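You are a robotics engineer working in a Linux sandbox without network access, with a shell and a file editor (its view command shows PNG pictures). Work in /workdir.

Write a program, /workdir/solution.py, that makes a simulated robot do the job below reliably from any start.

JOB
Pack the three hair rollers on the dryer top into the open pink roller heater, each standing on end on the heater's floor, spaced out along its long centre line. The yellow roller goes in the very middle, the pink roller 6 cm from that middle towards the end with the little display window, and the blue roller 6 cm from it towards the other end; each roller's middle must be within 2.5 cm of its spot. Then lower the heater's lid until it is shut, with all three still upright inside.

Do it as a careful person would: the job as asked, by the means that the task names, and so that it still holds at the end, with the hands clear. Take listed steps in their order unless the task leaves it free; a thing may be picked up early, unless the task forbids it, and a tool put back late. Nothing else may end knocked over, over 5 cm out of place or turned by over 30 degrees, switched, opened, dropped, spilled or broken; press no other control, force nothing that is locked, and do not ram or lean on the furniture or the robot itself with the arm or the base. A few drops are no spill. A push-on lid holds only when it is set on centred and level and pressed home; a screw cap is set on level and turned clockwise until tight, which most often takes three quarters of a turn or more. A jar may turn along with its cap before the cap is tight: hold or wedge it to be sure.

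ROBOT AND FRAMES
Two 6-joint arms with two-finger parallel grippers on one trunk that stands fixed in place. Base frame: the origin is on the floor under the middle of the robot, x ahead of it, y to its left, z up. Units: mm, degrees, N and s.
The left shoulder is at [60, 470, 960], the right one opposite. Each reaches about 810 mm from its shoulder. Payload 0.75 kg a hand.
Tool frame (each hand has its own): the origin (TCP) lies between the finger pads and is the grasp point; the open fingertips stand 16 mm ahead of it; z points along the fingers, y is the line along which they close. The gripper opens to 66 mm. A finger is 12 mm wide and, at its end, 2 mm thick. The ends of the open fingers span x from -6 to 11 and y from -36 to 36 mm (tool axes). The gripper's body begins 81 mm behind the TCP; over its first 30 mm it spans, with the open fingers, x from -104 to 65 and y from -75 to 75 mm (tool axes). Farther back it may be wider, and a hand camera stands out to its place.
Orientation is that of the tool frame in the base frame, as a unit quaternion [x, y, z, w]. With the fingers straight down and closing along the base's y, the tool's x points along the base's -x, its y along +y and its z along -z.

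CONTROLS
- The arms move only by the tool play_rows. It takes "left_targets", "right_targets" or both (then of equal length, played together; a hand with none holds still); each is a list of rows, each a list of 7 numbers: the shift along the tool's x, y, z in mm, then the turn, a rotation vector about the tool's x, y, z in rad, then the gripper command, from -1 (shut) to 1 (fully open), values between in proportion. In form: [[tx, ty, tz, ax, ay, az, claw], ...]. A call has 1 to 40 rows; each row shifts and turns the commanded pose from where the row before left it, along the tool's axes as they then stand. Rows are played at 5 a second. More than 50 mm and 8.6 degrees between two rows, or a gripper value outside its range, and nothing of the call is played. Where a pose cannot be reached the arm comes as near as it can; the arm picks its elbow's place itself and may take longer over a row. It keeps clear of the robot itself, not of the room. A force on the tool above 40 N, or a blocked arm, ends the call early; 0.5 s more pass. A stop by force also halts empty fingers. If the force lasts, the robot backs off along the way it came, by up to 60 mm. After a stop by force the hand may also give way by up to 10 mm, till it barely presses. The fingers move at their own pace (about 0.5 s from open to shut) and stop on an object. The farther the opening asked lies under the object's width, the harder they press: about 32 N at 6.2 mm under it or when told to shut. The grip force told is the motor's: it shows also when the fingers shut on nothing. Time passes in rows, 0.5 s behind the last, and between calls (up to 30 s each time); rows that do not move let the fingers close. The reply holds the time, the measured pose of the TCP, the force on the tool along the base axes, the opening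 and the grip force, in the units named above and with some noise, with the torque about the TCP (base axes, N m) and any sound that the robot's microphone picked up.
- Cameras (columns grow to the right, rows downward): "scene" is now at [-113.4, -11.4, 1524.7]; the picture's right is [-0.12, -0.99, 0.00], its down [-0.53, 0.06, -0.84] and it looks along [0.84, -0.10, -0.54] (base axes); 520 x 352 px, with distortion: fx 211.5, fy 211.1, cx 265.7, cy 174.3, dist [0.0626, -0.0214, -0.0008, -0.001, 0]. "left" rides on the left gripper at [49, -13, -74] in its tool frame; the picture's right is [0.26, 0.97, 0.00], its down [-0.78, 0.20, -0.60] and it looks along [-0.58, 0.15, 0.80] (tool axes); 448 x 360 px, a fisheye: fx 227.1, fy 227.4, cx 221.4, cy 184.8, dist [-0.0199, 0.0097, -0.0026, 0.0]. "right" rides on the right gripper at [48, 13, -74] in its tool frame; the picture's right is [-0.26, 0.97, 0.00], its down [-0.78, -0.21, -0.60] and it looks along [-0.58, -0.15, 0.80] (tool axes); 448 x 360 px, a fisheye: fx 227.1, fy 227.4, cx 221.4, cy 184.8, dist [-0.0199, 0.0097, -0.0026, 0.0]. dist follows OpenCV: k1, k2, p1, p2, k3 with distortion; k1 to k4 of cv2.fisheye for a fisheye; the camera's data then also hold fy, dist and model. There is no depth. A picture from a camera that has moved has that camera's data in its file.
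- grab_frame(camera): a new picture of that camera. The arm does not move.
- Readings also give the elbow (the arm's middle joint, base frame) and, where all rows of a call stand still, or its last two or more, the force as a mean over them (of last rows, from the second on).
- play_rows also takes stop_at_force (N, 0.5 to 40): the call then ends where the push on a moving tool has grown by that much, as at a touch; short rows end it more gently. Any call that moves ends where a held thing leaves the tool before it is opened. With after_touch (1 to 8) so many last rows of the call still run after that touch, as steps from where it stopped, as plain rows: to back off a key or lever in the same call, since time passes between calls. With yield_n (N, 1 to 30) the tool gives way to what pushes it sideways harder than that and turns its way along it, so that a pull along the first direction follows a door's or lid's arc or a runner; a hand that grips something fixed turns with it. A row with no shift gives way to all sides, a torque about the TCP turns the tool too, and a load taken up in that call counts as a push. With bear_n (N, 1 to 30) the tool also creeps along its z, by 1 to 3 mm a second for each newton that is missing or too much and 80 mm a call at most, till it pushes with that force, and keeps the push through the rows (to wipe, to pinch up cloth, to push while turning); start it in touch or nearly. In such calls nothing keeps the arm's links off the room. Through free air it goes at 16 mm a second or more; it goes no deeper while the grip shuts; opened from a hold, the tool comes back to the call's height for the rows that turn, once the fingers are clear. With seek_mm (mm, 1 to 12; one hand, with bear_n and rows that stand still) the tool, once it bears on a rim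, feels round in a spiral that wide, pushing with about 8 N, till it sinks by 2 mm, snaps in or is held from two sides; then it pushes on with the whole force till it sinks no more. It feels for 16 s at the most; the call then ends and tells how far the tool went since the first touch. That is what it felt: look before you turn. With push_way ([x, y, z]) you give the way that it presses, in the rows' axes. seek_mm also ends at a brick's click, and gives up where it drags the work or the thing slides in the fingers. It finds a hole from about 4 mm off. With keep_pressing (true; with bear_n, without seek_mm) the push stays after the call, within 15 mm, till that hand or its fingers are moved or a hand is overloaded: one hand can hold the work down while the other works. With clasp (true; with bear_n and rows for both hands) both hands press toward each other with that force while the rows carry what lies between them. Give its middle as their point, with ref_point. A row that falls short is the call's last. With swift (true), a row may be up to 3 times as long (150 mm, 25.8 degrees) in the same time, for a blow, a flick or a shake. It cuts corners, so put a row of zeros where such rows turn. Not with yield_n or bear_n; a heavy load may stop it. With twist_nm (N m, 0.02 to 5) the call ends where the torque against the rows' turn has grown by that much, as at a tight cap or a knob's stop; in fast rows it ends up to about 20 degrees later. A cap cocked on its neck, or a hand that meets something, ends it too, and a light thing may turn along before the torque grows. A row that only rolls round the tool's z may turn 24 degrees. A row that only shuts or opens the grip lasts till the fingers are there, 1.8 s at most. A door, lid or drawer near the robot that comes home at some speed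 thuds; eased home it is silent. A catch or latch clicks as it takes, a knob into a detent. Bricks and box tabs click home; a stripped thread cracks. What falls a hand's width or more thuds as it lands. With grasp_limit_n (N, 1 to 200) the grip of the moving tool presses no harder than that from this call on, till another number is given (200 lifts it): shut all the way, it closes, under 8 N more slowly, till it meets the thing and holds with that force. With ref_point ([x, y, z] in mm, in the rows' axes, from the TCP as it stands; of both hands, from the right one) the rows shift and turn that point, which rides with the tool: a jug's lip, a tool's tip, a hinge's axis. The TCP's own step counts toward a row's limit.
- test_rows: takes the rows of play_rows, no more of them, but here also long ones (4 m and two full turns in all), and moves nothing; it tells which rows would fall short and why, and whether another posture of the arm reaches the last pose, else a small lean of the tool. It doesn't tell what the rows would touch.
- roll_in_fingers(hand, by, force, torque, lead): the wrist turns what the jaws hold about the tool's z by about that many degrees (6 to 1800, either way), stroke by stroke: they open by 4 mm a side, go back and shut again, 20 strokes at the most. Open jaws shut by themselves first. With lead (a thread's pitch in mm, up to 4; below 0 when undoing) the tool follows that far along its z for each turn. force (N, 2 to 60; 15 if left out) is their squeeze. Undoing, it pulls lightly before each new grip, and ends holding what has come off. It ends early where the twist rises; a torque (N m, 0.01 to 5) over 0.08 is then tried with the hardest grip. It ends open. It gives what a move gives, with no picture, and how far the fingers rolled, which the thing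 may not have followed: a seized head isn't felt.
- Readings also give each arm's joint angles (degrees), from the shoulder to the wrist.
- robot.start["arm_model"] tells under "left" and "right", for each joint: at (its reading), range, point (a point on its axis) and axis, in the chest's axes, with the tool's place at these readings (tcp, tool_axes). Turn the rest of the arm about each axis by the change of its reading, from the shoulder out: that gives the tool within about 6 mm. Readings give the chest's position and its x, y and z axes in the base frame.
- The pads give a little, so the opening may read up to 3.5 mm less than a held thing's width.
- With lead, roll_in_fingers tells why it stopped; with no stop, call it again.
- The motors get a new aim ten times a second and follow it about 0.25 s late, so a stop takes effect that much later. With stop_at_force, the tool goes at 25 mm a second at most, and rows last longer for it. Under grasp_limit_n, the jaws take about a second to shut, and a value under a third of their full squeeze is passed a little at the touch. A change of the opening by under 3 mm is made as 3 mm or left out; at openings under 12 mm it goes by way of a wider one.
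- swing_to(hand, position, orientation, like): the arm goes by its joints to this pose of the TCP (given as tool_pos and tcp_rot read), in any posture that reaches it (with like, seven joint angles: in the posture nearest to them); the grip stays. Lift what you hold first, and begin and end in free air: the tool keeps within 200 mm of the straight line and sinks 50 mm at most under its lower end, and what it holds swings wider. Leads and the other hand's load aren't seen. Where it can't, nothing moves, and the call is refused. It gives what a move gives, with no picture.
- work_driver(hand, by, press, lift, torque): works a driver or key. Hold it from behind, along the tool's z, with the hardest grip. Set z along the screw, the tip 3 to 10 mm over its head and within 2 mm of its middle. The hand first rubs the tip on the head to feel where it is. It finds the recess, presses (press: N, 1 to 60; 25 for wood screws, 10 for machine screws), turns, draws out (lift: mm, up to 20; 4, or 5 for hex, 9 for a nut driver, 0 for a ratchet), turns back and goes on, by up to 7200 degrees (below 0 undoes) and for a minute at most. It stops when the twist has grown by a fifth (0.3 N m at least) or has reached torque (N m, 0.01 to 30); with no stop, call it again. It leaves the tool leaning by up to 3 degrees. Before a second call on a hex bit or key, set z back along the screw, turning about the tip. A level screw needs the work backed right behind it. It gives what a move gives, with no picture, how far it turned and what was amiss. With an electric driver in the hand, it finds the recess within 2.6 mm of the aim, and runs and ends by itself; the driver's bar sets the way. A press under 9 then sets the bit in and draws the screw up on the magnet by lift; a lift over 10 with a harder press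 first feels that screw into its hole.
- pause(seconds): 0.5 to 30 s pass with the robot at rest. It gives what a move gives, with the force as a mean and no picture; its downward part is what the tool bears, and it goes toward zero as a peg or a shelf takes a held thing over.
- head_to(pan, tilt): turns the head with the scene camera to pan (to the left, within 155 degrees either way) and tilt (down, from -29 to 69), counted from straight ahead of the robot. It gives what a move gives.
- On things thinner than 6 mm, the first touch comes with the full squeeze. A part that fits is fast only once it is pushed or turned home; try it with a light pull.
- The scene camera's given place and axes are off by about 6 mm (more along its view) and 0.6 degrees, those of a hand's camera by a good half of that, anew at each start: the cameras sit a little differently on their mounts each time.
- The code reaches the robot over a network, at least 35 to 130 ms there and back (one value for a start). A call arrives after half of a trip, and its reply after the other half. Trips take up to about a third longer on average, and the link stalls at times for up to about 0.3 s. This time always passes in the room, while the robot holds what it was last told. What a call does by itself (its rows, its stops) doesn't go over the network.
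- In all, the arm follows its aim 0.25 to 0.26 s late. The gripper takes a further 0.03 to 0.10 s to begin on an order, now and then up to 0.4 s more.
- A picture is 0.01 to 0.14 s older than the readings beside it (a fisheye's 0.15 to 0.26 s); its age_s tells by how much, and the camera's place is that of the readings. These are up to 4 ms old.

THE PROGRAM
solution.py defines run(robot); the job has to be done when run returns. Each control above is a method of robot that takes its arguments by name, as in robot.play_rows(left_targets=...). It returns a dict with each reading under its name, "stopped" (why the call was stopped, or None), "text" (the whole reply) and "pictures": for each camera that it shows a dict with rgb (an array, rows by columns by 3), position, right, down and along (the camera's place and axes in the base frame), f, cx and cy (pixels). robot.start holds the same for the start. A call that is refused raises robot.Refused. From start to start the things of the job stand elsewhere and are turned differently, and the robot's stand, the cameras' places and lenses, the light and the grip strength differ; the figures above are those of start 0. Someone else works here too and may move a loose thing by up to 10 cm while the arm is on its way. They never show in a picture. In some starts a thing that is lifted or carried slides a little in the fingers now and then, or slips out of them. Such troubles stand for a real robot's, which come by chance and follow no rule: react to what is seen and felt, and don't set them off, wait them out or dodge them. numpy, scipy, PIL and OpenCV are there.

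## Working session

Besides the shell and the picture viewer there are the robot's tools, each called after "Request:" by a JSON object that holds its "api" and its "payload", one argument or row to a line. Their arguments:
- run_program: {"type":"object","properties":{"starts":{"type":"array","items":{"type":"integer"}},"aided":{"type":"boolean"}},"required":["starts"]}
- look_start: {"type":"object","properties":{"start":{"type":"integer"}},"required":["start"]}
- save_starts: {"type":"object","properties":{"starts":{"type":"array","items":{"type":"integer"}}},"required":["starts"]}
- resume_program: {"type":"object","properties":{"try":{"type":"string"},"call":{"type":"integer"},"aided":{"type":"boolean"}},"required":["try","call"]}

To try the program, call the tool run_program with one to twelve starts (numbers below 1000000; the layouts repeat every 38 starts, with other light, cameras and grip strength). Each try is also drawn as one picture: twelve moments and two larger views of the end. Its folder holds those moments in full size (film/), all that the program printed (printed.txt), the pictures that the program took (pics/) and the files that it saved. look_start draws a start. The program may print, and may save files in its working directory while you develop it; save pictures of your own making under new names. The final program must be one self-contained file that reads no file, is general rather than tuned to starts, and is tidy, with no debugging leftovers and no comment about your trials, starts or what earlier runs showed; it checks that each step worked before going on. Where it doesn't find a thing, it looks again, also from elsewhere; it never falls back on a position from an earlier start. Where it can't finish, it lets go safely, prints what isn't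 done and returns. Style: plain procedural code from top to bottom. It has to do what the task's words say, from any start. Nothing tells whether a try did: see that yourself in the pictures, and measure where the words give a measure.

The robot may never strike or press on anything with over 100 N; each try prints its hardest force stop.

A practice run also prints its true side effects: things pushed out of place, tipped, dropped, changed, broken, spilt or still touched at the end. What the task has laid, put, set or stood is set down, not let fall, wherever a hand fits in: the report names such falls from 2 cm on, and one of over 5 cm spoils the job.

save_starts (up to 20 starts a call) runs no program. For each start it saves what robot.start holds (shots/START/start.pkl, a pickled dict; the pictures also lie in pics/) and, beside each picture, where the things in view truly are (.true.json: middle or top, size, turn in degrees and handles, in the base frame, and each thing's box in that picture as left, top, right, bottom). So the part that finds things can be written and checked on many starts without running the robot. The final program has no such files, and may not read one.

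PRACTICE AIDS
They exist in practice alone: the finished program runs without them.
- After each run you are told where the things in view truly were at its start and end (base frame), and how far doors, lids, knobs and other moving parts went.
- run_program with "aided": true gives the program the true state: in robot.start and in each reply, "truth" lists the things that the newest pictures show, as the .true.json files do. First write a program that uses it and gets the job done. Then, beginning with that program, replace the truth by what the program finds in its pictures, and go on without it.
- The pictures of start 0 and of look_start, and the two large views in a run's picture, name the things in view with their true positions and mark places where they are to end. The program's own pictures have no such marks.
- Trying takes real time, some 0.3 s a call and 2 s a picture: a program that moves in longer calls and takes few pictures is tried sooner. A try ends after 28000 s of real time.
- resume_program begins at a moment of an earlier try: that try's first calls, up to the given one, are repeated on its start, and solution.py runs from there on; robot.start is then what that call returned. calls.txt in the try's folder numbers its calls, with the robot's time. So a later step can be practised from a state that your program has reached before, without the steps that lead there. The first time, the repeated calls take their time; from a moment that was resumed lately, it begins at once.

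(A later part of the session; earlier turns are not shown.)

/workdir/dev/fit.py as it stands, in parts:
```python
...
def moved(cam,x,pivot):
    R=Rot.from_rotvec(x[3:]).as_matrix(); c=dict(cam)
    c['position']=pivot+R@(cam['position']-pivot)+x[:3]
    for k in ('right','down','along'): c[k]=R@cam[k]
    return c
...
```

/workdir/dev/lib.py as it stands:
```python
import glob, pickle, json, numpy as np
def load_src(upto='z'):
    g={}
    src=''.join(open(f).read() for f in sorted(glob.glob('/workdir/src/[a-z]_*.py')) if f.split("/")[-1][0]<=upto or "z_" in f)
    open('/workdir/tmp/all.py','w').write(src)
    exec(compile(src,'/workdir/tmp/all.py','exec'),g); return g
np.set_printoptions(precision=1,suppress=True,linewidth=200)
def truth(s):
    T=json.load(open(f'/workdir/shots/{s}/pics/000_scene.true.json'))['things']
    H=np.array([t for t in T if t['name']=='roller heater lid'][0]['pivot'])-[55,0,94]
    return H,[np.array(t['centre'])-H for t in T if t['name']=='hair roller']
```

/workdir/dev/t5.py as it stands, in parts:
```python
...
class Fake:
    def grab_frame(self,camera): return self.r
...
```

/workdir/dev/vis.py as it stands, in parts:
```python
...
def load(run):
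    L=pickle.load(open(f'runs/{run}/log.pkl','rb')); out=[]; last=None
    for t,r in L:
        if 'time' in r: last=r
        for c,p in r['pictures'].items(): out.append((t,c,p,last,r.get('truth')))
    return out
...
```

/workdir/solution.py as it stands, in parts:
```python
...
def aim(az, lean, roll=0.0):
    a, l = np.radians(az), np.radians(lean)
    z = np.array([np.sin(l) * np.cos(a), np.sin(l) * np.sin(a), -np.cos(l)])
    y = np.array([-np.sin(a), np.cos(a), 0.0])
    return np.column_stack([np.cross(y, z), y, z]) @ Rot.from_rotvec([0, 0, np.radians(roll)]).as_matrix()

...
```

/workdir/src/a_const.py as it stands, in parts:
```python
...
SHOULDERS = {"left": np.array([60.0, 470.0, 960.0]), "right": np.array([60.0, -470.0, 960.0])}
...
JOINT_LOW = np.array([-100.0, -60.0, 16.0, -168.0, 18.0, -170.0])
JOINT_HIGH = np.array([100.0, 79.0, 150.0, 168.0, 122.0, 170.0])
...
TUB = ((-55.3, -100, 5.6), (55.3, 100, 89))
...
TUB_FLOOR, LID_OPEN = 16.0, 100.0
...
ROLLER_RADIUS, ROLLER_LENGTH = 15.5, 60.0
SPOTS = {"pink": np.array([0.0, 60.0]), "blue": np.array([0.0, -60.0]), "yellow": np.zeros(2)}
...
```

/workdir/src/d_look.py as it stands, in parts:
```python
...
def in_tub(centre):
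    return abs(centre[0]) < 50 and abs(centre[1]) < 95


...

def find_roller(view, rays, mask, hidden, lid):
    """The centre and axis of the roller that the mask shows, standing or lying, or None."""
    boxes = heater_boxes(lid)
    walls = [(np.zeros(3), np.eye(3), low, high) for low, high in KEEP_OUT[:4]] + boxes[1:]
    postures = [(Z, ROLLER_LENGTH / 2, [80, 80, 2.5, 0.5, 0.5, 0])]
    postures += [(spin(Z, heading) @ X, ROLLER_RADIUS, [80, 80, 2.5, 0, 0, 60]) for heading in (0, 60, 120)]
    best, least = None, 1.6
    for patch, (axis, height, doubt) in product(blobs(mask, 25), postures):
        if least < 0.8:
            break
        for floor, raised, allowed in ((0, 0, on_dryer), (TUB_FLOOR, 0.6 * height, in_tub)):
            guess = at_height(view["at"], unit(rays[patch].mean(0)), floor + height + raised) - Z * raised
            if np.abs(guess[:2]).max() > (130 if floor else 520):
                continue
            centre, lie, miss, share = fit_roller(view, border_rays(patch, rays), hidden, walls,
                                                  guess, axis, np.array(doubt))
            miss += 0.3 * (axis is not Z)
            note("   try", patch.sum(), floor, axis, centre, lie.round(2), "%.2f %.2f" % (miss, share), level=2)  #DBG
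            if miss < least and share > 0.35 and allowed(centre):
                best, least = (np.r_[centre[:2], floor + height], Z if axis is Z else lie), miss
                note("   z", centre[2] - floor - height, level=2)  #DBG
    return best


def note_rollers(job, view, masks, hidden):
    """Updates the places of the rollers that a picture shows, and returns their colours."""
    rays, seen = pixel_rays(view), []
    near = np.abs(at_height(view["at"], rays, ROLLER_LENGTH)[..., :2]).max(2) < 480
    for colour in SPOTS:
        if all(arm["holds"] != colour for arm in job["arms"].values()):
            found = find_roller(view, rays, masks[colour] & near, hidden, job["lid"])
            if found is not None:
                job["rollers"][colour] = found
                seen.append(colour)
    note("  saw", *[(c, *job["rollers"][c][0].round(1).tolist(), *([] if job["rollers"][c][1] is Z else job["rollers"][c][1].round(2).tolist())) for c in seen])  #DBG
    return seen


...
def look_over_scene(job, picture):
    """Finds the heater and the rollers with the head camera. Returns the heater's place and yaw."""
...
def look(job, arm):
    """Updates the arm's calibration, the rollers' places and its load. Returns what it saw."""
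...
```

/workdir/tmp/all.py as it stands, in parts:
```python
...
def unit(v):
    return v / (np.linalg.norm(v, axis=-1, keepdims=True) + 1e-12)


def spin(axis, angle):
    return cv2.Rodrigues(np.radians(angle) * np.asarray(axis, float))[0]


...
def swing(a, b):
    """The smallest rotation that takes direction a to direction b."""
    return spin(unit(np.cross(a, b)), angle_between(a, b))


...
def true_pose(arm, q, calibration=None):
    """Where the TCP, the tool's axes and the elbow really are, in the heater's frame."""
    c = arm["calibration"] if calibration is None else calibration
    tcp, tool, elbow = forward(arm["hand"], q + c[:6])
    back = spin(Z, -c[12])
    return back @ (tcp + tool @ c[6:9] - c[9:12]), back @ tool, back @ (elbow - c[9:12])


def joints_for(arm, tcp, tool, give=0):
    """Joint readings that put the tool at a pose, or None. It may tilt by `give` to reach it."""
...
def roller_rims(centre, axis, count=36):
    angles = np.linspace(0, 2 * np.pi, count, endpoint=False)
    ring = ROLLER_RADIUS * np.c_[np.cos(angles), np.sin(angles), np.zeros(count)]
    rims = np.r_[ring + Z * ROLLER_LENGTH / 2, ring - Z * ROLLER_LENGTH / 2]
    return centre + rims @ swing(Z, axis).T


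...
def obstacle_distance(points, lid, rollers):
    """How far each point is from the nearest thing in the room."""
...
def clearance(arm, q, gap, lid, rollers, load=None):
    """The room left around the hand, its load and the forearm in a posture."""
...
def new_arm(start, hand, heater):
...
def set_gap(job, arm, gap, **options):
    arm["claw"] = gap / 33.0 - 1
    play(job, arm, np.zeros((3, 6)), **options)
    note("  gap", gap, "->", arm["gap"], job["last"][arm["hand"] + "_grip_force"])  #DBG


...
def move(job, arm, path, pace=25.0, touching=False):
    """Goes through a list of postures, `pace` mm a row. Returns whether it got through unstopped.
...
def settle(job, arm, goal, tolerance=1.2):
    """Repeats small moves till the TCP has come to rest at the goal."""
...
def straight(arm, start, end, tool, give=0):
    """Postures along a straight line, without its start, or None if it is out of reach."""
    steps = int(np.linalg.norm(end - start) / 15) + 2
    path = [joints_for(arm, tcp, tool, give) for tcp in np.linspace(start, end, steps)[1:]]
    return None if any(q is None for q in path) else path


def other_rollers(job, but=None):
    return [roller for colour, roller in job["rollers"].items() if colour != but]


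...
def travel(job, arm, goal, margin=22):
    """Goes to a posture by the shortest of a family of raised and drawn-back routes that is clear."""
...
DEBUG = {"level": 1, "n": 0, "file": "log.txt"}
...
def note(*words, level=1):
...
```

View /workdir/tmp/m.png

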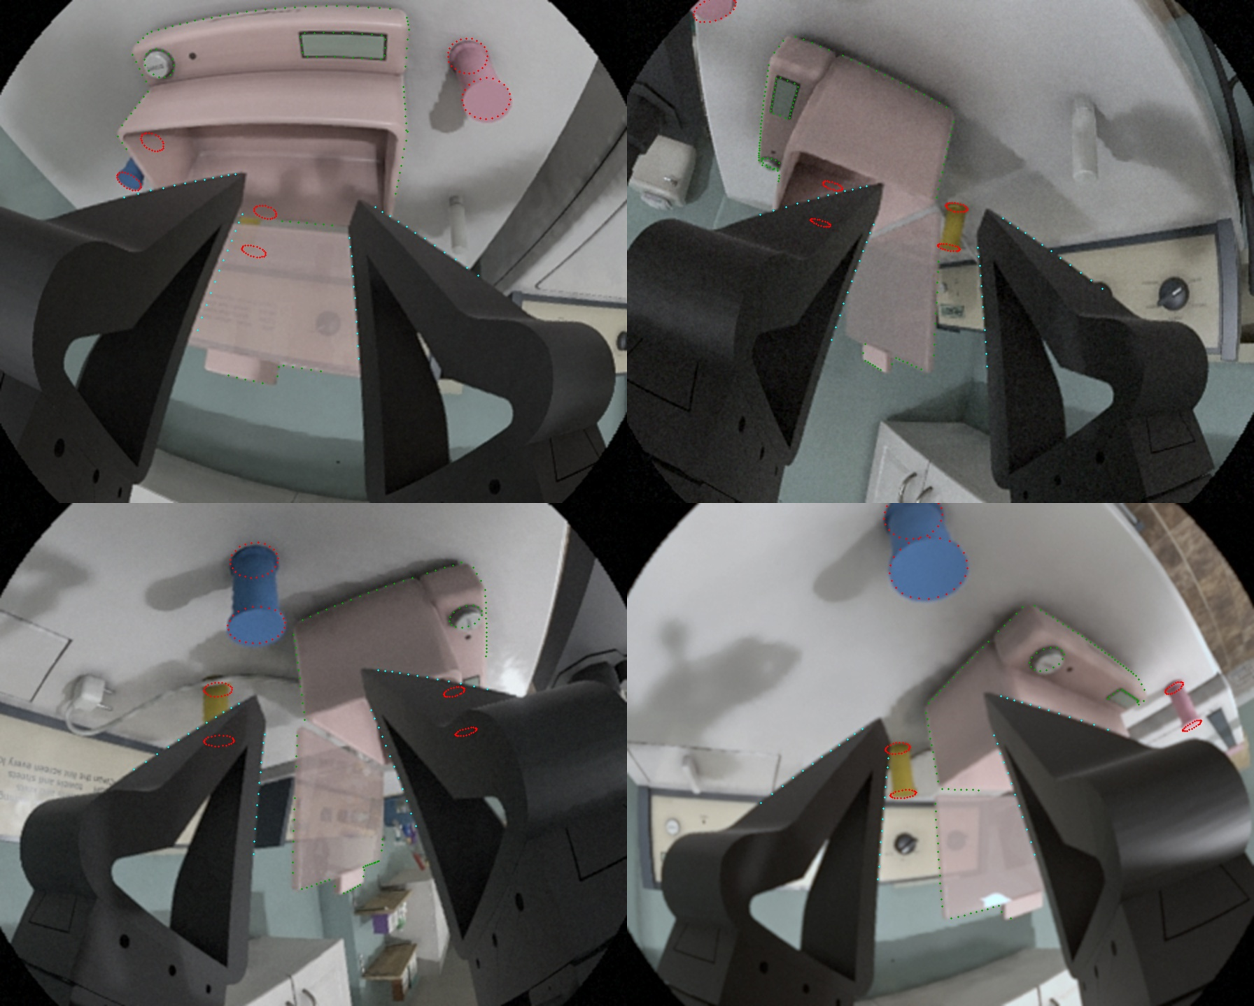

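```bash
cd /workdir && python3 - <<'EOF'
s=open('src/d_look.py').read()
s=s.replace('''    """The centre and axis of the roller that the mask shows, standing or lying, or None."""''','''    """The roller that the mask shows, standing or lying, and how well it is seen; or None."""''')
s=s.replace('''            if miss < least and share > 0.35 and allowed(centre):
                best, least = (np.r_[centre[:2], floor + height], Z if axis is Z else lie), miss
''','''            if miss < least and share > (0.35 if axis is Z or floor else 0.6) and allowed(centre):
                roller = np.r_[centre[:2], floor + height], Z if axis is Z else lie
                best, least = (roller, share ** 3 / np.linalg.norm(centre - view["at"])), miss
''')
s=s.replace('''            if found is not None:
                job["rollers"][colour] = found
                seen.append(colour)
''','''            if found is None:
                continue
            (roller, quality), known = found, job["rollers"].get(colour)
            if known is None or quality > 0.5 * job["quality"][colour] or shift_of(known, roller) > 20:
                job["rollers"][colour], job["quality"][colour] = roller, quality
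            seen.append(colour)
''')
s=s.replace('''def find_roller(''','''def shift_of(before, after):
    """How far a roller's ends have moved."""
    tilt = np.linalg.norm(np.cross(before[1], after[1]))
    return np.linalg.norm(after[0] - before[0]) + tilt * ROLLER_LENGTH / 2


def find_roller(''')
open('src/d_look.py','w').write(s)
EOF
cat >> src/a_const.py <<'EOF'
# A roller is held with this point of the pads on its axis, GRIP_DEPTH under its top.
GRIP_POINT, GRIP_DEPTH, GRIP_FORCE = np.array([2.5, 0.0, 4.0]), 5.0, 20.0
PICK_GAP, RELEASE_GAP = 50, 40
LEANS = (20, 25, 30, 35, 40, 45, 50, 55, 60, 65)
EOF
cat > src/f_plan.py <<'EOF'


# ---------------------------------------------------------------- choosing grasps and places

def load_at(lean):
    """Centre and upward axis, in the tool's axes, of a roller taken at this lean."""
    axis = aim(0, lean).T @ Z
    return GRIP_POINT - axis * (ROLLER_LENGTH / 2 - GRIP_DEPTH), axis


def strain(path):
    """A penalty for postures near the ends of the joints' ranges."""
    spare = np.minimum(np.array(path) - JOINT_LOW, JOINT_HIGH - np.array(path)).min(0)
    return 0.4 * np.maximum([0, 4, 12, 10, 12, 10] - spare, 0).sum() + 0.02 * abs(path[0][3])


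def grasps(job, colour, roller, leans):
    """For each hand and lean, the best way to take a roller: (score, tool axes, its top's way)."""
    centre, axis = roller
    others, best = other_rollers(job, colour), {}
    for arm, lean, end, heading in product(job["arms"].values(), leans, (1,) if axis is Z else (1, -1), range(-180, 180, 10)):
        tool = swing(Z, end * axis) @ aim(heading, lean)
        tcp = centre - tool @ load_at(lean)[0]
        path = [joints_for(arm, tcp - back * tool[:, 2], tool) for back in (0, 35, 80)]
        if tool[2, 2] > -0.3 or any(q is None for q in path):
            continue
        room = min(clearance(arm, q, PICK_GAP, job["lid"], others) for q in path)
        score = min(room, 18) - strain(path) - 20 * abs(tool[2, 1])
        if room > 2 and score > best.get((arm["hand"], lean), (-np.inf,))[0]:
            best[arm["hand"], lean] = score, tool, end * axis
    return best


def standing_pose(load, place, heading, tilt):
    """TCP and tool axes that stand the load on a place, with the tool leaning `tilt` too much."""
    centre, axis = load
    tool = aim(0, np.degrees(np.arctan2(-axis[0], -axis[2])))
    tool = spin(Z, heading) @ spin(Y, -tilt) @ swing(tool @ axis, Z) @ tool
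    lowest = (roller_rims(centre, axis) @ tool[2]).min()
    return np.r_[place[:2] - (tool @ centre)[:2], place[2] - lowest], tool


def over(arm, tcp, tool, height):
    """The posture at a height on the way down to a pose; higher up it lies a little nearer."""
    back = unit(tool[:, 2] * [1, 1, 0]) * 0.25 * max(height - 25, 0)
    return joints_for(arm, tcp + height * Z - back, tool, int(max(height - 10, 0) / 6))


def rate_setting(job, arm, load, place, heading, tilt, rollers, least):
    """The room on the way down to a place and out again, less the strain; -inf if under `least`."""
    tcp, tool = standing_pose(load, place, heading, tilt)
    path, room = [], 12.0
    for height in (0, 20, 45, 70, hover_height(place)):
        path.append(over(arm, tcp, tool, height))
        if path[-1] is None:
            return -np.inf
        held = (2 * ROLLER_RADIUS, job["lid"], rollers, load) if height else (RELEASE_GAP, job["lid"], rollers)
        room = min(room, clearance(arm, path[-1], *held))
        if room < 2 or room - 0.3 * strain(path[:1]) <= least:
            return -np.inf
    return room - 0.3 * strain(path[:1])


def hover_height(place):
    return TUB[1][2] - TUB_FLOOR + 15 if in_tub(place) else 45


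def best_setting(job, arm, colour, load, places, tilts=(0,)):
    """The best (score, place, heading, tilt) for standing a load on one of the (place, cost) pairs."""
    rollers = other_rollers(job, colour)
    rollers += [(np.r_[spot, TUB_FLOOR + ROLLER_LENGTH / 2], Z) for other, spot in SPOTS.items()
                if other != colour and not is_packed(job, other)]
    best = (-np.inf, None, None, None)
    for tilt, (place, cost), heading in product(tilts, places, sorted(range(-90, 91, 10), key=abs)):
        cost += 0.08 * tilt ** 2
        if 12 - cost > best[0]:
            score = rate_setting(job, arm, load, place, heading, tilt, rollers, best[0] + cost) - cost
            if score > best[0]:
                best = score, place, heading, tilt
    return best


def tub_places(colour):
    """Places near a roller's spot, each with a cost for how far off it lies."""
    spot = SPOTS[colour]
    shifts = [np.array([x, -np.sign(spot[1]) * y]) for x, y in product((0, 5, 10), (0, 4, 8, 12) if spot[1] else (0,))]
    return sorted(((np.r_[spot + shift, TUB_FLOOR], 0.025 * shift @ shift) for shift in shifts), key=lambda p: p[1])


def staging_places(job, colour):
    """Free places beside the heater from which a roller can be taken again and put in."""
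    fits = tub_scores(job, colour)
    places = []
    for x, y in product((-130, -80, -30, 20), (-215, -165, 165, 215)):
        centre = np.array([x, y, ROLLER_LENGTH / 2])
        if obstacle_distance(centre[None] + 30 * Z, job["lid"], other_rollers(job, colour))[0] > 50:
            options = grasps(job, colour, (centre, Z), {lean for _, lean in fits})
            scores = [min(grasp[0], 12) + fits[key] for key, grasp in options.items() if key in fits]
            if scores:
                places.append((np.array([x, y, 0.0]), 24 - max(scores)))
    return sorted(places, key=lambda p: p[1])


def tub_scores(job, colour):
    """For each hand and lean that can stand the roller on its spot, how well."""
    scores = {(hand, lean): best_setting(job, arm, colour, load_at(lean), tub_places(colour))[0]
              for (hand, arm), lean in product(job["arms"].items(), LEANS[:5])}
    good = max(scores.values()) - 5
    return {key: score for key, score in scores.items() if score > good}


def choose_grasp(job, colour):
    """(hand, lean, tool axes, the top's way): one that fits into the tub, else one for a regrasp."""
    roller = job["rollers"][colour]
    options, fits = grasps(job, colour, roller, LEANS), tub_scores(job, colour)
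    scores = {key: 0.5 * grasp[0] + fits[key] for key, grasp in options.items() if key in fits and grasp[0] > 3}
    note("plan", colour, "fits", {k: round(v, 1) for k, v in fits.items()}, "grasps", {k: round(v[0], 1) for k, v in options.items()})  #DBG
    if not scores and options and fits:
        places = sorted(staging_places(job, colour), key=lambda p: p[1] + 0.01 * np.linalg.norm(p[0] - roller[0]))
        for (hand, lean), grasp in options.items():
            setting = best_setting(job, job["arms"][hand], colour, load_at(lean), places)
            if setting[1] is not None:
                scores[hand, lean] = grasp[0] + setting[0]
    if not scores:
        return None
    key = max(scores, key=scores.get)
    return (*key, *options[key][1:])


def choose_setting(job, arm):
    """(place, heading, tilt) for the held roller: its spot if that can be done, else beside the heater."""
    colour, tilts = arm["holds"], (0, 3, -3, 6, -6)
    setting = best_setting(job, arm, colour, arm["load"], tub_places(colour), tilts)
    if setting[0] < max(tub_scores(job, colour).values(), default=np.inf) - 7:
        here = true_pose(arm, arm["q"])[0]
        places = [(place, cost + 0.01 * np.linalg.norm(place - here)) for place, cost in staging_places(job, colour)]
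        setting = best_setting(job, arm, colour, arm["load"], places, tilts + (10, -10))
    note("setting", setting)  #DBG
    return None if setting[1] is None else setting[1:]
EOF
cat > src/g_steps.py <<'EOF'


# ---------------------------------------------------------------- the steps of the job

def is_packed(job, colour):
    centre, axis = job["rollers"].get(colour, (None, None))
    return axis is Z and in_tub(centre) and np.linalg.norm(centre[:2] - SPOTS[colour]) < 21


def park(job, arm):
    if np.abs(arm["q"] - arm["home"]).max() > 4:
        return travel(job, arm, arm["home"], 40)
    return True


def take_turn(job, arm):
    """Parks the other arm, so that this one has the dryer top to itself."""
    return all(park(job, other) for other in job["arms"].values() if other is not arm)


def look_from(job, arm, tcp, heading, lean):
    """Looks from a pose, if this arm can get there with room to spare. Returns what it saw."""
    goal = joints_for(arm, np.array(tcp, float), aim(heading, lean), 20)
    if goal is None or clearance(arm, goal, arm["gap"], job["lid"], other_rollers(job)) < 25:
        return []
    if not (take_turn(job, arm) and travel(job, arm, goal, 40)):
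        return []
    return look(job, arm)


def calibrate(job, arm):
    """Looks at the heater from this arm's side and from the front. Returns whether it was seen."""
    side, sightings = np.sign(SHOULDERS[arm["hand"]][1]), 0
    for x, y, z, heading in ((-150, 160, 230, 40), (-100, 50, 190, 15), (-120, 110, 200, 35), (-170, 60, 260, 15)):
        sightings += "heater" in look_from(job, arm, (x, side * y, z), -side * heading, 28)
        if sightings == 2:
            break
    return sightings > 0


def search(job, colour):
    """Looks for a roller with the hand cameras, all round the heater and into it."""
    arms = sorted(job["arms"].values(), key=lambda arm: -np.abs(arm["q"] - arm["home"]).max())
    for arm in arms:
        side = np.sign(SHOULDERS[arm["hand"]][1])
        if colour not in job["rollers"] and arm["gap"] < PICK_GAP - 3:
            set_gap(job, arm, PICK_GAP)
        for x, y, z, heading in ((10, 210, 160, 35), (60, 220, 160, 70), (-90, 30, 180, 10), (-170, 200, 220, 10),
                                 (-220, 60, 240, 30), (-30, 330, 200, 10)):
            if colour not in job["rollers"]:
                look_from(job, arm, (x, side * y, z), -side * heading, 30)
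    if colour not in job["rollers"] and all(park(job, arm) for arm in arms):
        look_over_scene(job, job["robot"].grab_frame(camera="scene")["pictures"]["scene"])
    return colour in job["rollers"]


def back_out(job, arm, distance):
    """Draws the hand back along its fingers."""
    tcp, tool, _ = true_pose(arm, arm["q"])
    path = straight(arm, tcp, tcp - distance * tool[:, 2], tool, 12)
    return path is not None and move(job, arm, path, pace=10)


def still_holds(job, arm):
    """Whether the roller is still between the fingers; if not, it is forgotten and the hand opens."""
    if arm["holds"] is not None and arm["gap"] < 18:
        print("The", arm["holds"], "roller slipped out of the fingers.")
        arm["holds"] = arm["load"] = None
        job["robot"].pause(seconds=3)
    return arm["holds"] is not None


def pick(job, colour, hand, lean, tool, top):
    """Takes a roller, looking at it twice on the way in. Returns whether it is held."""
    arm, planned = job["arms"][hand], job["rollers"][colour]
    note("PICK", colour, hand, lean, tool[:, 2].round(2), planned[0])  #DBG

    def stand_off(back):
        centre, axis = job["rollers"][colour]
        turned = swing(top, axis * np.sign(axis @ top)) @ tool
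        return joints_for(arm, centre - turned @ (load_at(lean)[0] + back * Z), turned, 3 + back // 10)

    set_gap(job, arm, PICK_GAP)
    if not (take_turn(job, arm) and travel(job, arm, stand_off(80))):
        return False
    for stages in ((55, 32), (22, 10, 0)):
        job["quality"][colour] = 0
        if colour not in look(job, arm):
            del job["rollers"][colour]
            return False
        path = [stand_off(back) for back in stages]
        if shift_of(planned, job["rollers"][colour]) > 14 or any(q is None for q in path):
            return False
        if not (move(job, arm, path[:1], pace=10) and settle(job, arm, path[0], 2.5)
                and move(job, arm, path[1:], pace=8) and settle(job, arm, path[-1])):
            back_out(job, arm, 60)
            return False
    tcp, tool, _ = true_pose(arm, arm["q"])
    centre, axis = job["rollers"].pop(colour)
    set_gap(job, arm, 0, grasp_limit_n=GRIP_FORCE)
    if not 20 < arm["gap"] < 2 * ROLLER_RADIUS + 3:
        set_gap(job, arm, PICK_GAP)
        back_out(job, arm, 80)
        look(job, arm)
        return False
    arm["holds"], arm["load"] = colour, (tool.T @ (centre - tcp), tool.T @ axis * np.sign(axis @ top))
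    note("  expected load", *arm["load"])  #DBG
    look(job, arm)  #DBG
    path = [over(arm, tcp, tool, height) for height in np.linspace(0, hover_height(centre), 5)[1:]]
    move(job, arm, [q for q in path if q is not None] or [arm["q"]], pace=12)
    return still_holds(job, arm) and "load" in look(job, arm)


def set_down(job, arm, place, heading, tilt):
    """Stands the held roller on a place. Returns False, still holding it, if it has to start anew."""
    colour, planned = arm["holds"], arm["load"]

    def posture(height):
        return over(arm, *standing_pose(arm["load"], place, heading, tilt), height)

    hover = hover_height(place)
    if not travel(job, arm, posture(hover)):
        return False
    for stages in (np.linspace(hover, 24, 5), (24, 14, 7)):
        if not (still_holds(job, arm) and "load" in look(job, arm)):
            return False
        path = [posture(height) for height in stages]
        if shift_of(planned, arm["load"]) > 6 or any(q is None for q in path):
            return False
        if not (move(job, arm, path[:1], pace=10) and settle(job, arm, path[0], 2.5)
                and move(job, arm, path[1:], pace=9) and settle(job, arm, path[-1])):
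            return False
    look(job, arm)  #DBG
    move(job, arm, [posture(-1.5) if posture(-1.5) is not None else arm["q"]], pace=3, touching=True)
    look(job, arm)  #DBG
    set_gap(job, arm, RELEASE_GAP)
    arm["holds"] = arm["load"] = None
    job["rollers"][colour], job["quality"][colour] = (place + Z * ROLLER_LENGTH / 2, Z), 0
    back_out(job, arm, 45)
    look(job, arm)  #DBG
    back_out(job, arm, 65)
    if colour not in look(job, arm):
        del job["rollers"][colour]
    return True


def pack(job, colour):
    """Brings one roller to its spot, by way of a regrasp where one grasp won't do."""
    for _ in range(9):
        if colour not in job["rollers"] and not search(job, colour):
            return False
        if is_packed(job, colour):
            return True
        grasp = choose_grasp(job, colour)
        if grasp is None:
            return False
        arm = job["arms"][grasp[0]]
        pick(job, colour, *grasp)
        for _ in range(5):
            if still_holds(job, arm):
                setting = choose_setting(job, arm)
                if setting is not None:
                    set_down(job, arm, *setting)
        if arm["holds"] is not None:
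            return False
    return is_packed(job, colour)
EOF
cat > src/y_run.py <<'EOF'


def run(robot):
    job = {"robot": robot, "arms": {}, "rollers": {}, "quality": {}, "lid": LID_OPEN}
    heater = look_over_scene(job, robot.start["pictures"]["scene"])
    job["arms"] = {hand: new_arm(robot.start, hand, heater) for hand in SHOULDERS}
    for arm in job["arms"].values():
        calibrate(job, arm)
    for colour in SPOTS:
        if colour not in job["rollers"]:
            search(job, colour)
    for colour in SPOTS:
        print(colour, pack(job, colour), job["rollers"].get(colour))
    for arm in job["arms"].values():
        park(job, arm)
EOF
cat > dev/build.py <<'EOF'
import glob,sys
final='final' in sys.argv
fs=sorted(glob.glob('/workdir/src/[a-z]_*.py'))
src=''.join(open(f).read() for f in fs if not(final and 'z_' in f))
if final: src=''.join(l for l in src.splitlines(True) if '#DBG' not in l)
open('/workdir/solution.py','w').write(src); compile(src,'solution.py','exec'); print(len(src.splitlines()),'lines')
EOF
cat > dev/t6.py <<'EOF'
import sys,time; sys.path.insert(0,'dev')
from lib import *; g=load_src('g'); globals().update(g)
DEBUG.update(file=None,dir='tmp/',level=int(sys.argv[1]))
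for s in map(int,sys.argv[2:]):
    d=pickle.load(open(f'shots/{s}/start.pkl','rb')); H,Rs=truth(s)
    job={'arms':{},'rollers':{},'quality':{},'lid':100.}
    look_over_scene(job,d['pictures']['scene'])
    job['arms']={h:new_arm(d,h,np.r_[H,0]) for h in SHOULDERS}
    for r in Rs:
        if all(np.linalg.norm(r-k[0])>30 for k in job['rollers'].values()): job['rollers']['pink' if r[1]>0 else 'yellow']=(r,Z)
    if 'yellow' not in job['rollers']: job['rollers']['yellow']=(np.array([155,-72,30.]),Z)
    out=[]
    for c in SPOTS:
      for k in range(3):
        t0=time.time(); r=job['rollers'][c][0]; gr=choose_grasp(job,c)
        if gr is None: out.append(f'{c}{r[:2]} NONE'); break
        arm=job['arms'][gr[0]]; arm['holds']=c; arm['load']=load_at(gr[1]); del job['rollers'][c]; arm['q']=joints_for(arm,r-gr[2]@arm['load'][0],gr[2])
        room=clearance(arm,arm['q'],50,100.,other_rollers(job))
        st=choose_setting(job,arm); tcp,tool=standing_pose(arm['load'],*st); room2=clearance(arm,over(arm,tcp,tool,0),40,100.,other_rollers(job))
        arm['holds']=arm['load']=None; job['rollers'][c]=(st[0]+30*Z,Z)
        out.append(f"{c[0]}({r[0]:.0f},{r[1]:.0f}) {gr[0][0]} L{gr[1]} h{np.degrees(np.arctan2(gr[2][1,2],gr[2][0,2])):.0f} c{room:.0f} ->({st[0][0]:.0f},{st[0][1]:.0f}) h{st[1]} t{st[2]} c{room2:.0f} {time.time()-t0:.0f}s")
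        if in_tub(st[0]): break
    print(s,H[:2].astype(int),' | '.join(out),flush=True)
EOF
python3 dev/build.py; (python3 dev/t6.py 0 0 2 4 6 8 & python3 dev/t6.py 0 1 7 9 14 20; wait)
```

```text
1136 lines
1 [ 540 -110] p(-119,195) r L30 h60 c39 ->(5,56) h40 t-3 c7 5s | b(-108,-200) r L25 h20 c41 ->(5,-56) h-40 t0 c7 6s | y(155,-72) r L65 h70 c6 ->(20,-165) h90 t0 c28 16s | y(20,-165) r L30 h20 c21 ->(0,0) h0 t0 c11 2s
0 [ 540 -110] p(-119,214) r L35 h60 c41 ->(10,60) h50 t-3 c6 5s | b(-124,-187) r L25 h30 c41 ->(5,-56) h-40 t0 c7 6s | y(155,-72) r L65 h70 c6 ->(20,-165) h90 t0 c28 16s | y(20,-165) r L30 h20 c21 ->(0,0) h0 t0 c11 2s
7 [490  40] p(-117,209) l L25 h-40 c41 ->(0,56) h10 t0 c5 6s | b(83,-173) r L40 h30 c34 ->(5,-56) h-10 t0 c3 5s | y(165,-123) r L55 h50 c18 ->(-130,-165) h-50 t0 c31 21s | y(-130,-165) l L35 h-60 c31 ->(0,0) h0 t-3 c10 2s
9 [490  40] p(-59,149) l L25 h-40 c22 ->(0,56) h10 t0 c5 6s | b(43,-168) r L40 h40 c36 ->(5,-56) h-10 t0 c3 5s | yellow[166. -66.] NONE
2 [ 540 -110] p(-18,228) l L20 h-40 c42 ->(-130,165) h-50 t0 c42 17s | p(-130,165) r L25 h60 c35 ->(5,56) h40 t0 c7 5s | b(13,-189) r L25 h20 c41 ->(5,-56) h-40 t0 c7 6s | y(90,-123) r L65 h90 c12 ->(20,-165) h90 t0 c28 18s | y(20,-165) r L30 h20 c21 ->(0,0) h0 t0 c11 2s
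4 [ 540 -110] p(-108,218) r L40 h60 c34 ->(0,56) h10 t-3 c3 5s | b(-78,-186) r L25 h20 c41 ->(5,-56) h-40 t0 c7 7s | y(43,-145) r L35 h60 c20 ->(0,0) h0 t-3 c10 2s
14 [490 -10] p(-91,162) l L30 h-40 c34 ->(0,56) h10 t0 c4 6s | b(-58,-147) r L25 h40 c20 ->(0,-56) h-10 t0 c5 6s | y(96,-124) r L35 h70 c8 ->(0,0) h0 t0 c9 2s
6 [490  40] p(37,135) l L25 h-100 c15 ->(0,56) h10 t0 c5 6s | b(-58,-139) r L40 h70 c18 ->(5,-56) h-10 t0 c3 6s | y(155,-72) r L65 h70 c6 ->(-130,-165) h-50 t0 c28 21s | y(-130,-165) l L35 h-60 c31 ->(0,0) h0 t-3 c10 2s
20 [ 490 -160] p(-126,164) r L25 h60 c34 ->(5,56) h40 t0 c7 7s | b(15,-173) r L25 h20 c28 ->(5,-56) h-40 t0 c7 8s | y(155,-72) r L60 h80 c18 ->(20,-165) h90 t0 c36 22s | y(20,-165) r L30 h20 c21 ->(0,0) h0 t0 c11 2s
8 [490  40] p(-133,126) l L25 h-50 c35 ->(0,56) h10 t0 c5 7s | b(-34,-186) r L40 h20 c42 ->(5,-56) h-10 t0 c3 6s | y(100,-144) r L30 h60 c19 ->(-130,-165) h50 t0 c41 22s | y(-130,-165) l L35 h-60 c31 ->(0,0) h0 t-3 c10 2s
```

```bash
cd /workdir && wc -l src/*.py && ls runs
```

```text
   61 src/a_const.py
  142 src/b_geom.py
  287 src/c_vision.py
  155 src/d_look.py
  140 src/e_move.py
  139 src/f_plan.py
  166 src/g_steps.py
   15 src/y_run.py
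   31 src/z_debug.py
 1136 total
002_start1
004_start0
005_start0
006_start1
006_start14
006_start20
006_start7
006_start8
006_start9
```

Request:
{"api": "run_program", "payload": {
  "starts": [14]
}}

```text
start 14: the program ran to its end; ended at 1199 s after 607 calls; force stops 0; side effects: none; picture: runs/007_start14/film.png
truly, at the start (base frame, mm): hair roller middle [399.0, 152.0, 945.0], turned -25.0 degrees; hair roller middle [585.0, -132.0, 945.0], turned 173.0 degrees; hair roller middle [431.0, -156.0, 945.0], turned -107.0 degrees; roller heater lid middle [556.0, -10.0, 1067.0], turned to 100.0 degrees (shut 0.0, open 100.0); washer lid middle [570.0, 702.0, 910.0], turned to -0.0 degrees (shut 0.0, open 100.0)
truly, at the end (base frame, mm): hair roller middle [505.0, 152.0, 945.0], turned -179.0 degrees; roller heater top [491.0, -10.0, 931.0], turned -91.0 degrees; hair roller middle [499.0, -9.0, 961.0], turned 153.0 degrees; hair roller middle [492.0, -56.0, 961.0], turned -116.0 degrees; roller heater lid middle [556.0, -11.0, 1067.0], turned to 99.4 degrees (shut 0.0, open 100.0); washer lid middle [570.0, 702.0, 910.0], turned to -0.0 degrees (shut 0.0, open 100.0)
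truly, parts that move: roller heater lid turns from 0 (shut) to 100 (open) degrees: 100 at the start, 99.3 to 100 on the way, 99.4 at the end; washer lid turns from 0 (shut) to 100 (open) degrees: -0 at the start, -0 to -0 on the way, -0 at the end; roller heater start button slides from 0 (shut) to 3 (open) mm: -0 at the start, -0 to -0 on the way, -0 at the end; dryer heat dial turns from 0 (shut) to 110 (open) degrees: 110 at the start, 110 to 110 on the way, 110 at the end; dryer cycle dial turns from 0 (shut) to 240 (open) degrees: 0 at the start, 0 to 0 on the way, 0 at the end; washer start button slides from 0 (shut) to 3 (open) mm: -0 at the start, -0 to -0 on the way, -0 at the end; dryer lint screen slides from 0 (shut) to 200 (open) mm: -0 at the start, -0 to -0 on the way, -0 at the end; dryer door turns from 0 (shut) to 88 (open) degrees: -0 at the start, -0 to -0 on the way, -0 at the end
pink False (array([ 13.3, 163.9,  30. ]), array([0., 0., 1.]))
blue True (array([  0.5, -46.3,  46. ]), array([0., 0., 1.]))
yellow True (array([ 4.2,  0.3, 46. ]), array([0., 0., 1.]))
```

```bash
cd /workdir && ls runs/007_start14 | head -20; head -90 runs/007_start14/log.txt | cut -c1-230
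```

```text
calls.txt
dbg_01.jpg
dbg_02.jpg
dbg_03.jpg
dbg_04.jpg
dbg_05.jpg
dbg_06.jpg
dbg_07.jpg
dbg_08.jpg
dbg_09.jpg
dbg_10.jpg
dbg_100.jpg
dbg_101.jpg
dbg_102.jpg
dbg_103.jpg
dbg_104.jpg
dbg_105.jpg
dbg_106.jpg
dbg_107.jpg
dbg_108.jpg
scene [489.3 -11.9 910.9   1.5] 174 175
  saw ('pink', -90.8, 162.4, 30.0) ('blue', -58.2, -147.5, 30.0) ('yellow', 96.4, -123.8, 30.0)
  travel 1 vias, enough 40 [149.9 154.4]
  move left 16 t 4.8 at [-152.7  161.8  230.2] err [-2.7  1.8  0.2] dq [-0.59, -0.71, 0.89, 0.97, -0.32, -0.74] gap 66.0 F [-6.6, 10.8, -7.8]
  mount [-1.9  1.9  1.6] 43 48
  look left 133/147 shift [-0.3 -3.3 -2.5] cal [ -0.    0.2   0.1   2.3   0.2  -0.    0.   -0.2   0.1 490.7  -8.3 911.6  -0.1]
  saw ('pink', -92.6, 162.7, 30.0)
  (dbg 1)
  travel 0 vias, enough 40 [154.1  90.2]
  move left 8 t 8.5 at [-98.1  49.1 186.5] err [ 1.9 -0.9 -3.5] dq [0.2, 0.63, -0.45, -0.21, 0.13, 0.41] gap 66.0 F [-10.7, 19.8, -11.9]
  look left 146/150 shift [-2.3 -1.3  1.5] cal [ -0.3   0.1   0.1   2.6   0.7  -1.    0.2  -0.    0.1 491.2  -5.4 911.6   0.4]
  saw ('pink', -92.4, 161.1, 30.0) ('blue', -58.4, -147.3, 30.0)
  (dbg 2)
  travel 0 vias, enough 40 [ 88.7 161. ]
  move left 19 t 13.7 at [-193.5  483.   252.6] err [-4.1 -0.9  7.1] dq [0.44, -1.51, -0.2, -0.86, -0.24, 0.39] gap 66.0 F [10.8, -1.8, 8.0]
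  travel 0 vias, enough -5 [ -3.1 164.2]
  move right 13 t 17.3 at [-153.4 -163.3  231.8] err [-3.4 -3.3  1.8] dq [0.47, -0.99, 0.81, -0.96, -0.03, 0.49] gap 66.0 F [-7.6, -10.4, -8.6]
  mount [ 2.4  2.6 -1.8] 48 48
  look right 153/162 shift [ 1.4 -0.4  1.5] cal [  0.3  -0.1   0.   -0.3  -1.6  -2.    0.3   0.1   0.1 492.9 -10.1 912.4   0.5]
  saw ('pink', -92.4, 161.1, 30.0) ('blue', -59.9, -145.8, 30.0) ('yellow', 91.3, -123.1, 30.0)
  (dbg 3)
  travel 0 vias, enough 40 [169.   90.2]
  move right 9 t 21.4 at [-98.1 -48.2 186.6] err [ 1.9  1.8 -3.4] dq [-0.3, 0.57, -0.36, 0.66, -0.18, -0.48] gap 66.0 F [-9.6, -16.5, -9.6]
  look right 143/143 shift [-0.9 -0.1 -0.9] cal [  0.4   0.    0.   -0.5  -1.8  -1.8   0.3  -0.1   0.2 494.4  -9.7 912.7   0.4]
  saw ('pink', -92.7, 159.6, 30.0) ('blue', -59.8, -146.3, 30.0)
  (dbg 4)
plan pink fits {('left', 20): np.float64(-0.4), ('left', 25): np.float64(3.4), ('left', 30): np.float64(3.4), ('left', 35): np.float64(2.9), ('left', 40): np.float64(1.5)} grasps {('left', 20): np.float64(18.0), ('left', 25): np.f
PICK pink left 30 [ 0.4 -0.3 -0.9] [-92.7 159.6  30. ]
  gap 50 -> 50.0 0.0
  travel 0 vias, enough -9 [85.8 -7.4]
  move right 18 t 31.0 at [-194.8 -458.8  251.8] err [-3.3  0.7  7.3] dq [0.07, -1.08, -0.54, 0.12, 0.14, -0.23] gap 66.0 F [11.9, 1.9, 8.6]
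  travel 1 vias, enough 22 [163.4  59.6]
  move left 16 t 35.3 at [-123.9  184.6  123.8] err [-0.7 -0.6 -5.2] dq [-0.44, 0.63, 0.03, 0.87, 0.29, -0.7] gap 50.0 F [2.4, -0.2, 6.9]
  look left 77/81 shift [-0.2 -0.3 -0.5] cal [ -0.3   0.   -0.    2.8   0.9  -0.7   0.   -0.2   0.3 491.3  -4.9 912.5   0.4]
  saw ('pink', -93.2, 163.7, 30.0)
  (dbg 5)
  move left 4 t 37.2 at [-113.9  182.3  107.6] err [0.2 1.1 0.3] dq [0.21, 0.04, -0.22, -0.27, 0.49, 0.53] gap 50.0 F [-0.6, -0.9, 5.8]
  move left 4 t 39.0 at [-104.6  174.4   86.9] err [ 0.7  0.5 -0.5] dq [0.15, 0.11, -0.08, -0.15, 0.09, 0.19] gap 50.0 F [1.4, -1.6, 7.0]
  look left 83/85 shift [-0.1 -0.6 -0.1] cal [ -0.4  -0.   -0.    2.9   1.   -0.9  -0.1  -0.5   0.5 491.5  -4.5 912.8   0.6]
  saw ('pink', -92.6, 163.6, 30.0)
  (dbg 6)
  move left 1 t 40.4 at [-100.1  172.    79.1] err [0.8 1.4 0.3] dq [0.13, -0.14, 0.15, 0.22, -0.12, -0.15] gap 50.0 F [0.6, -2.2, 6.3]
  move left 5 t 42.3 at [-92.2 163.9  59.5] err [ 0.3  0.3 -0.2] dq [0.05, 0.01, 0.03, 0.04, -0.04, -0.01] gap 50.0 F [-9.4, 7.7, -0.4]
  gap 0 -> 30.8 19.5
  expected load [14.9 -0.5 25.5] [-0.5  0.  -0.9]
  look left 60/60 shift [-0.4  0.1 -0.5] cal [ -0.5   0.1   0.    3.    1.   -1.   -0.2  -0.6   0.5 491.9  -4.6 912.6   0.7]
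  load [17.1 -0.7 22. ] [-0.5 -0.  -0.9] lean 27.1 miss 0.53 share 0.59
  saw
  (dbg 7)
  move left 6 t 46.5 at [-95.5 167.5  99.2] err [ 0.5  0.4 -5.3] dq [0.08, 0.48, 0.3, 0.02, -0.31, -0.21] gap 30.8 F [0.9, -0.1, -9.1]
  look left 77/77 shift [ 0.5 -0.1  0. ] cal [ -0.5   0.1  -0.    3.1   0.9  -1.2  -0.2  -0.6   0.6 491.9  -4.5 912.8   0.7]
  load [18.9 -1.1 19.3] [-0.4 -0.  -0.9] lean 22.6 miss 0.79 share 0.59
  saw
  (dbg 8)
setting (np.float64(-0.026354337907751546), array([ 0., 52., 16.]), 10, 3)
  travel 1 vias, enough 22 [41.5 28.7]
  move left 18 t 54.6 at [ -6.1  52.  159.2] err [ 1.3 -0.9 -1.1] dq [0.1, 0.83, -1.37, -0.18, 0.52, 0.69] gap 30.8 F [-13.2, 18.4, -8.9]
  look left 69/71 shift [-0.4  0.5 -0.9] cal [ -0.4   0.1  -0.1   2.8   1.   -1.1  -0.6  -0.6   0.8 492.3  -5.3 913.4   0.7]
  load [21.  -1.3 16.4] [-0.3 -0.  -0.9] lean 20.3 miss 0.99 share 0.59
  saw
  (dbg 9)
setting (np.float64(-3.027608281290417), array([ 0., 52., 16.]), 10, 6)
  travel 0 vias, enough 22 [26.8 29.9]
  move left 2 t 59.2 at [ -4.9  51.4 150.6] err [-0.3 -2.8 -8.8] dq [-0.07, 0.82, -0.03, -0.39, -0.07, 0.44] gap 30.8 F [21.5, -27.2, 10.2]
  look left 66/66 shift [ 0.   0.2 -0.1] cal [ -0.4   0.1  -0.2   2.7   1.   -1.1  -0.6  -0.6   0.9 492.3  -5.4 913.5   0.6]
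  load [21.  -1.2 16.6] [-0.3 -0.  -0.9] lean 20.7 miss 1.29 share 0.62
  saw
  (dbg 10)
  move left 3 t 61.3 at [ -4.9  54.8 160. ] err [0.  0.5 0.4] dq [0.02, 0.04, -0.16, 0.03, 0.19, -0.32] gap 30.8 F [-18.1, 23.4, -12.5]
  move left 11 t 64.4 at [ 9.4 55.7 96.2] err [-1.4 -0.2  0.5] dq [-0.2, -0.92, 1.73, 0.3, -1.02, -0.24] gap 30.8 F [3.4, -5.4, 6.3]
  move left 3 t 66.0 at [11.3 55.8 88.4] err [ 0.5 -0.1 -7.3] dq [0.06, 0.99, -0.62, -0.09, 0.46, -0.02] gap 30.8 F [10.9, -14.3, 6.6]
  move left 2 t 67.3 at [11.1 56.9 99.5] err [0.3 1.  3.9] dq [0.06, -0.36, -0.01, 0.07, 0.05, 0.05] gap 30.8 F [23.8, -26.7, 8.1]
  move left 2 t 68.7 at [11.2 56.2 91.9] err [ 0.5  0.3 -3.7] dq [0.09, -0.27, 1.2, -0.1, -0.85, 0.04] gap 30.8 F [11.0, -12.1, 7.7]
  move left 2 t 70.0 at [10.2 55.4 96.3] err [-0.6 -0.5  0.7] dq [-0.0, -0.17, 0.16, -0.22, -0.13, 0.22] gap 30.8 F [-0.7, -2.3, 2.8]
  look left 35/35 shift [-0.5 -0.8 -0.1] cal [ -0.4   0.1  -0.1   2.7   1.1  -1.3  -0.4  -0.6   0.7 492.1  -4.9 913.7   0.7]
  load [35.6 -0.9 -3.6] [-0.6 -0.1 -0.8] lean 34.9 miss 3.79 share 0.53
  saw
  (dbg 11)
setting (np.float64(-2.85966945881172), array([ 0., 52., 16.]), 10, 6)
  travel 0 vias, enough 14 [16.4 29.4]
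  move left 4 t 74.9 at [ -5.6  55.4 161.2] err [-0.7  1.1  1.6] dq [0.05, -0.9, 1.39, -0.12, -0.69, -0.24] gap 30.8 F [-1.2, 3.2, -8.8]
  look left 76/76 shift [0.5 0.6 0.1] cal [ -0.4   0.1  -0.1   2.9   1.1  -1.3  -0.4  -0.7   0.7 492.   -4.9 913.6   0.7]
  load [23.7 -2.1 11.5] [-0.2 -0.  -1. ] lean 11.8 miss 0.81 share 0.59
  saw
  (dbg 12)
setting (np.float64(1.4879252945788668), array([ 20., 165.,   0.]), -10, 0)
  travel 2 vias, enough 22 [31.8 28.8]
  move left 15 t 92.5 at [ 38.3 163.8  93. ] err [ 1.9 -2.1  2. ] dq [-0.16, 0.59, -1.38, 0.25, 0.51, -0.45] gap 30.8 F [25.2, -18.8, 6.5]
  look left 0/0 shift [0. 0. 0.] cal [ -0.4   0.1  -0.1   2.9   1.1  -1.3  -0.4  -0.7   0.7 492.   -4.9 913.6   0.7]
  load [21.8 -1.9 13.9] [-0.3 -0.  -1. ] lean 15.5 miss 1.21 share 0.59
```

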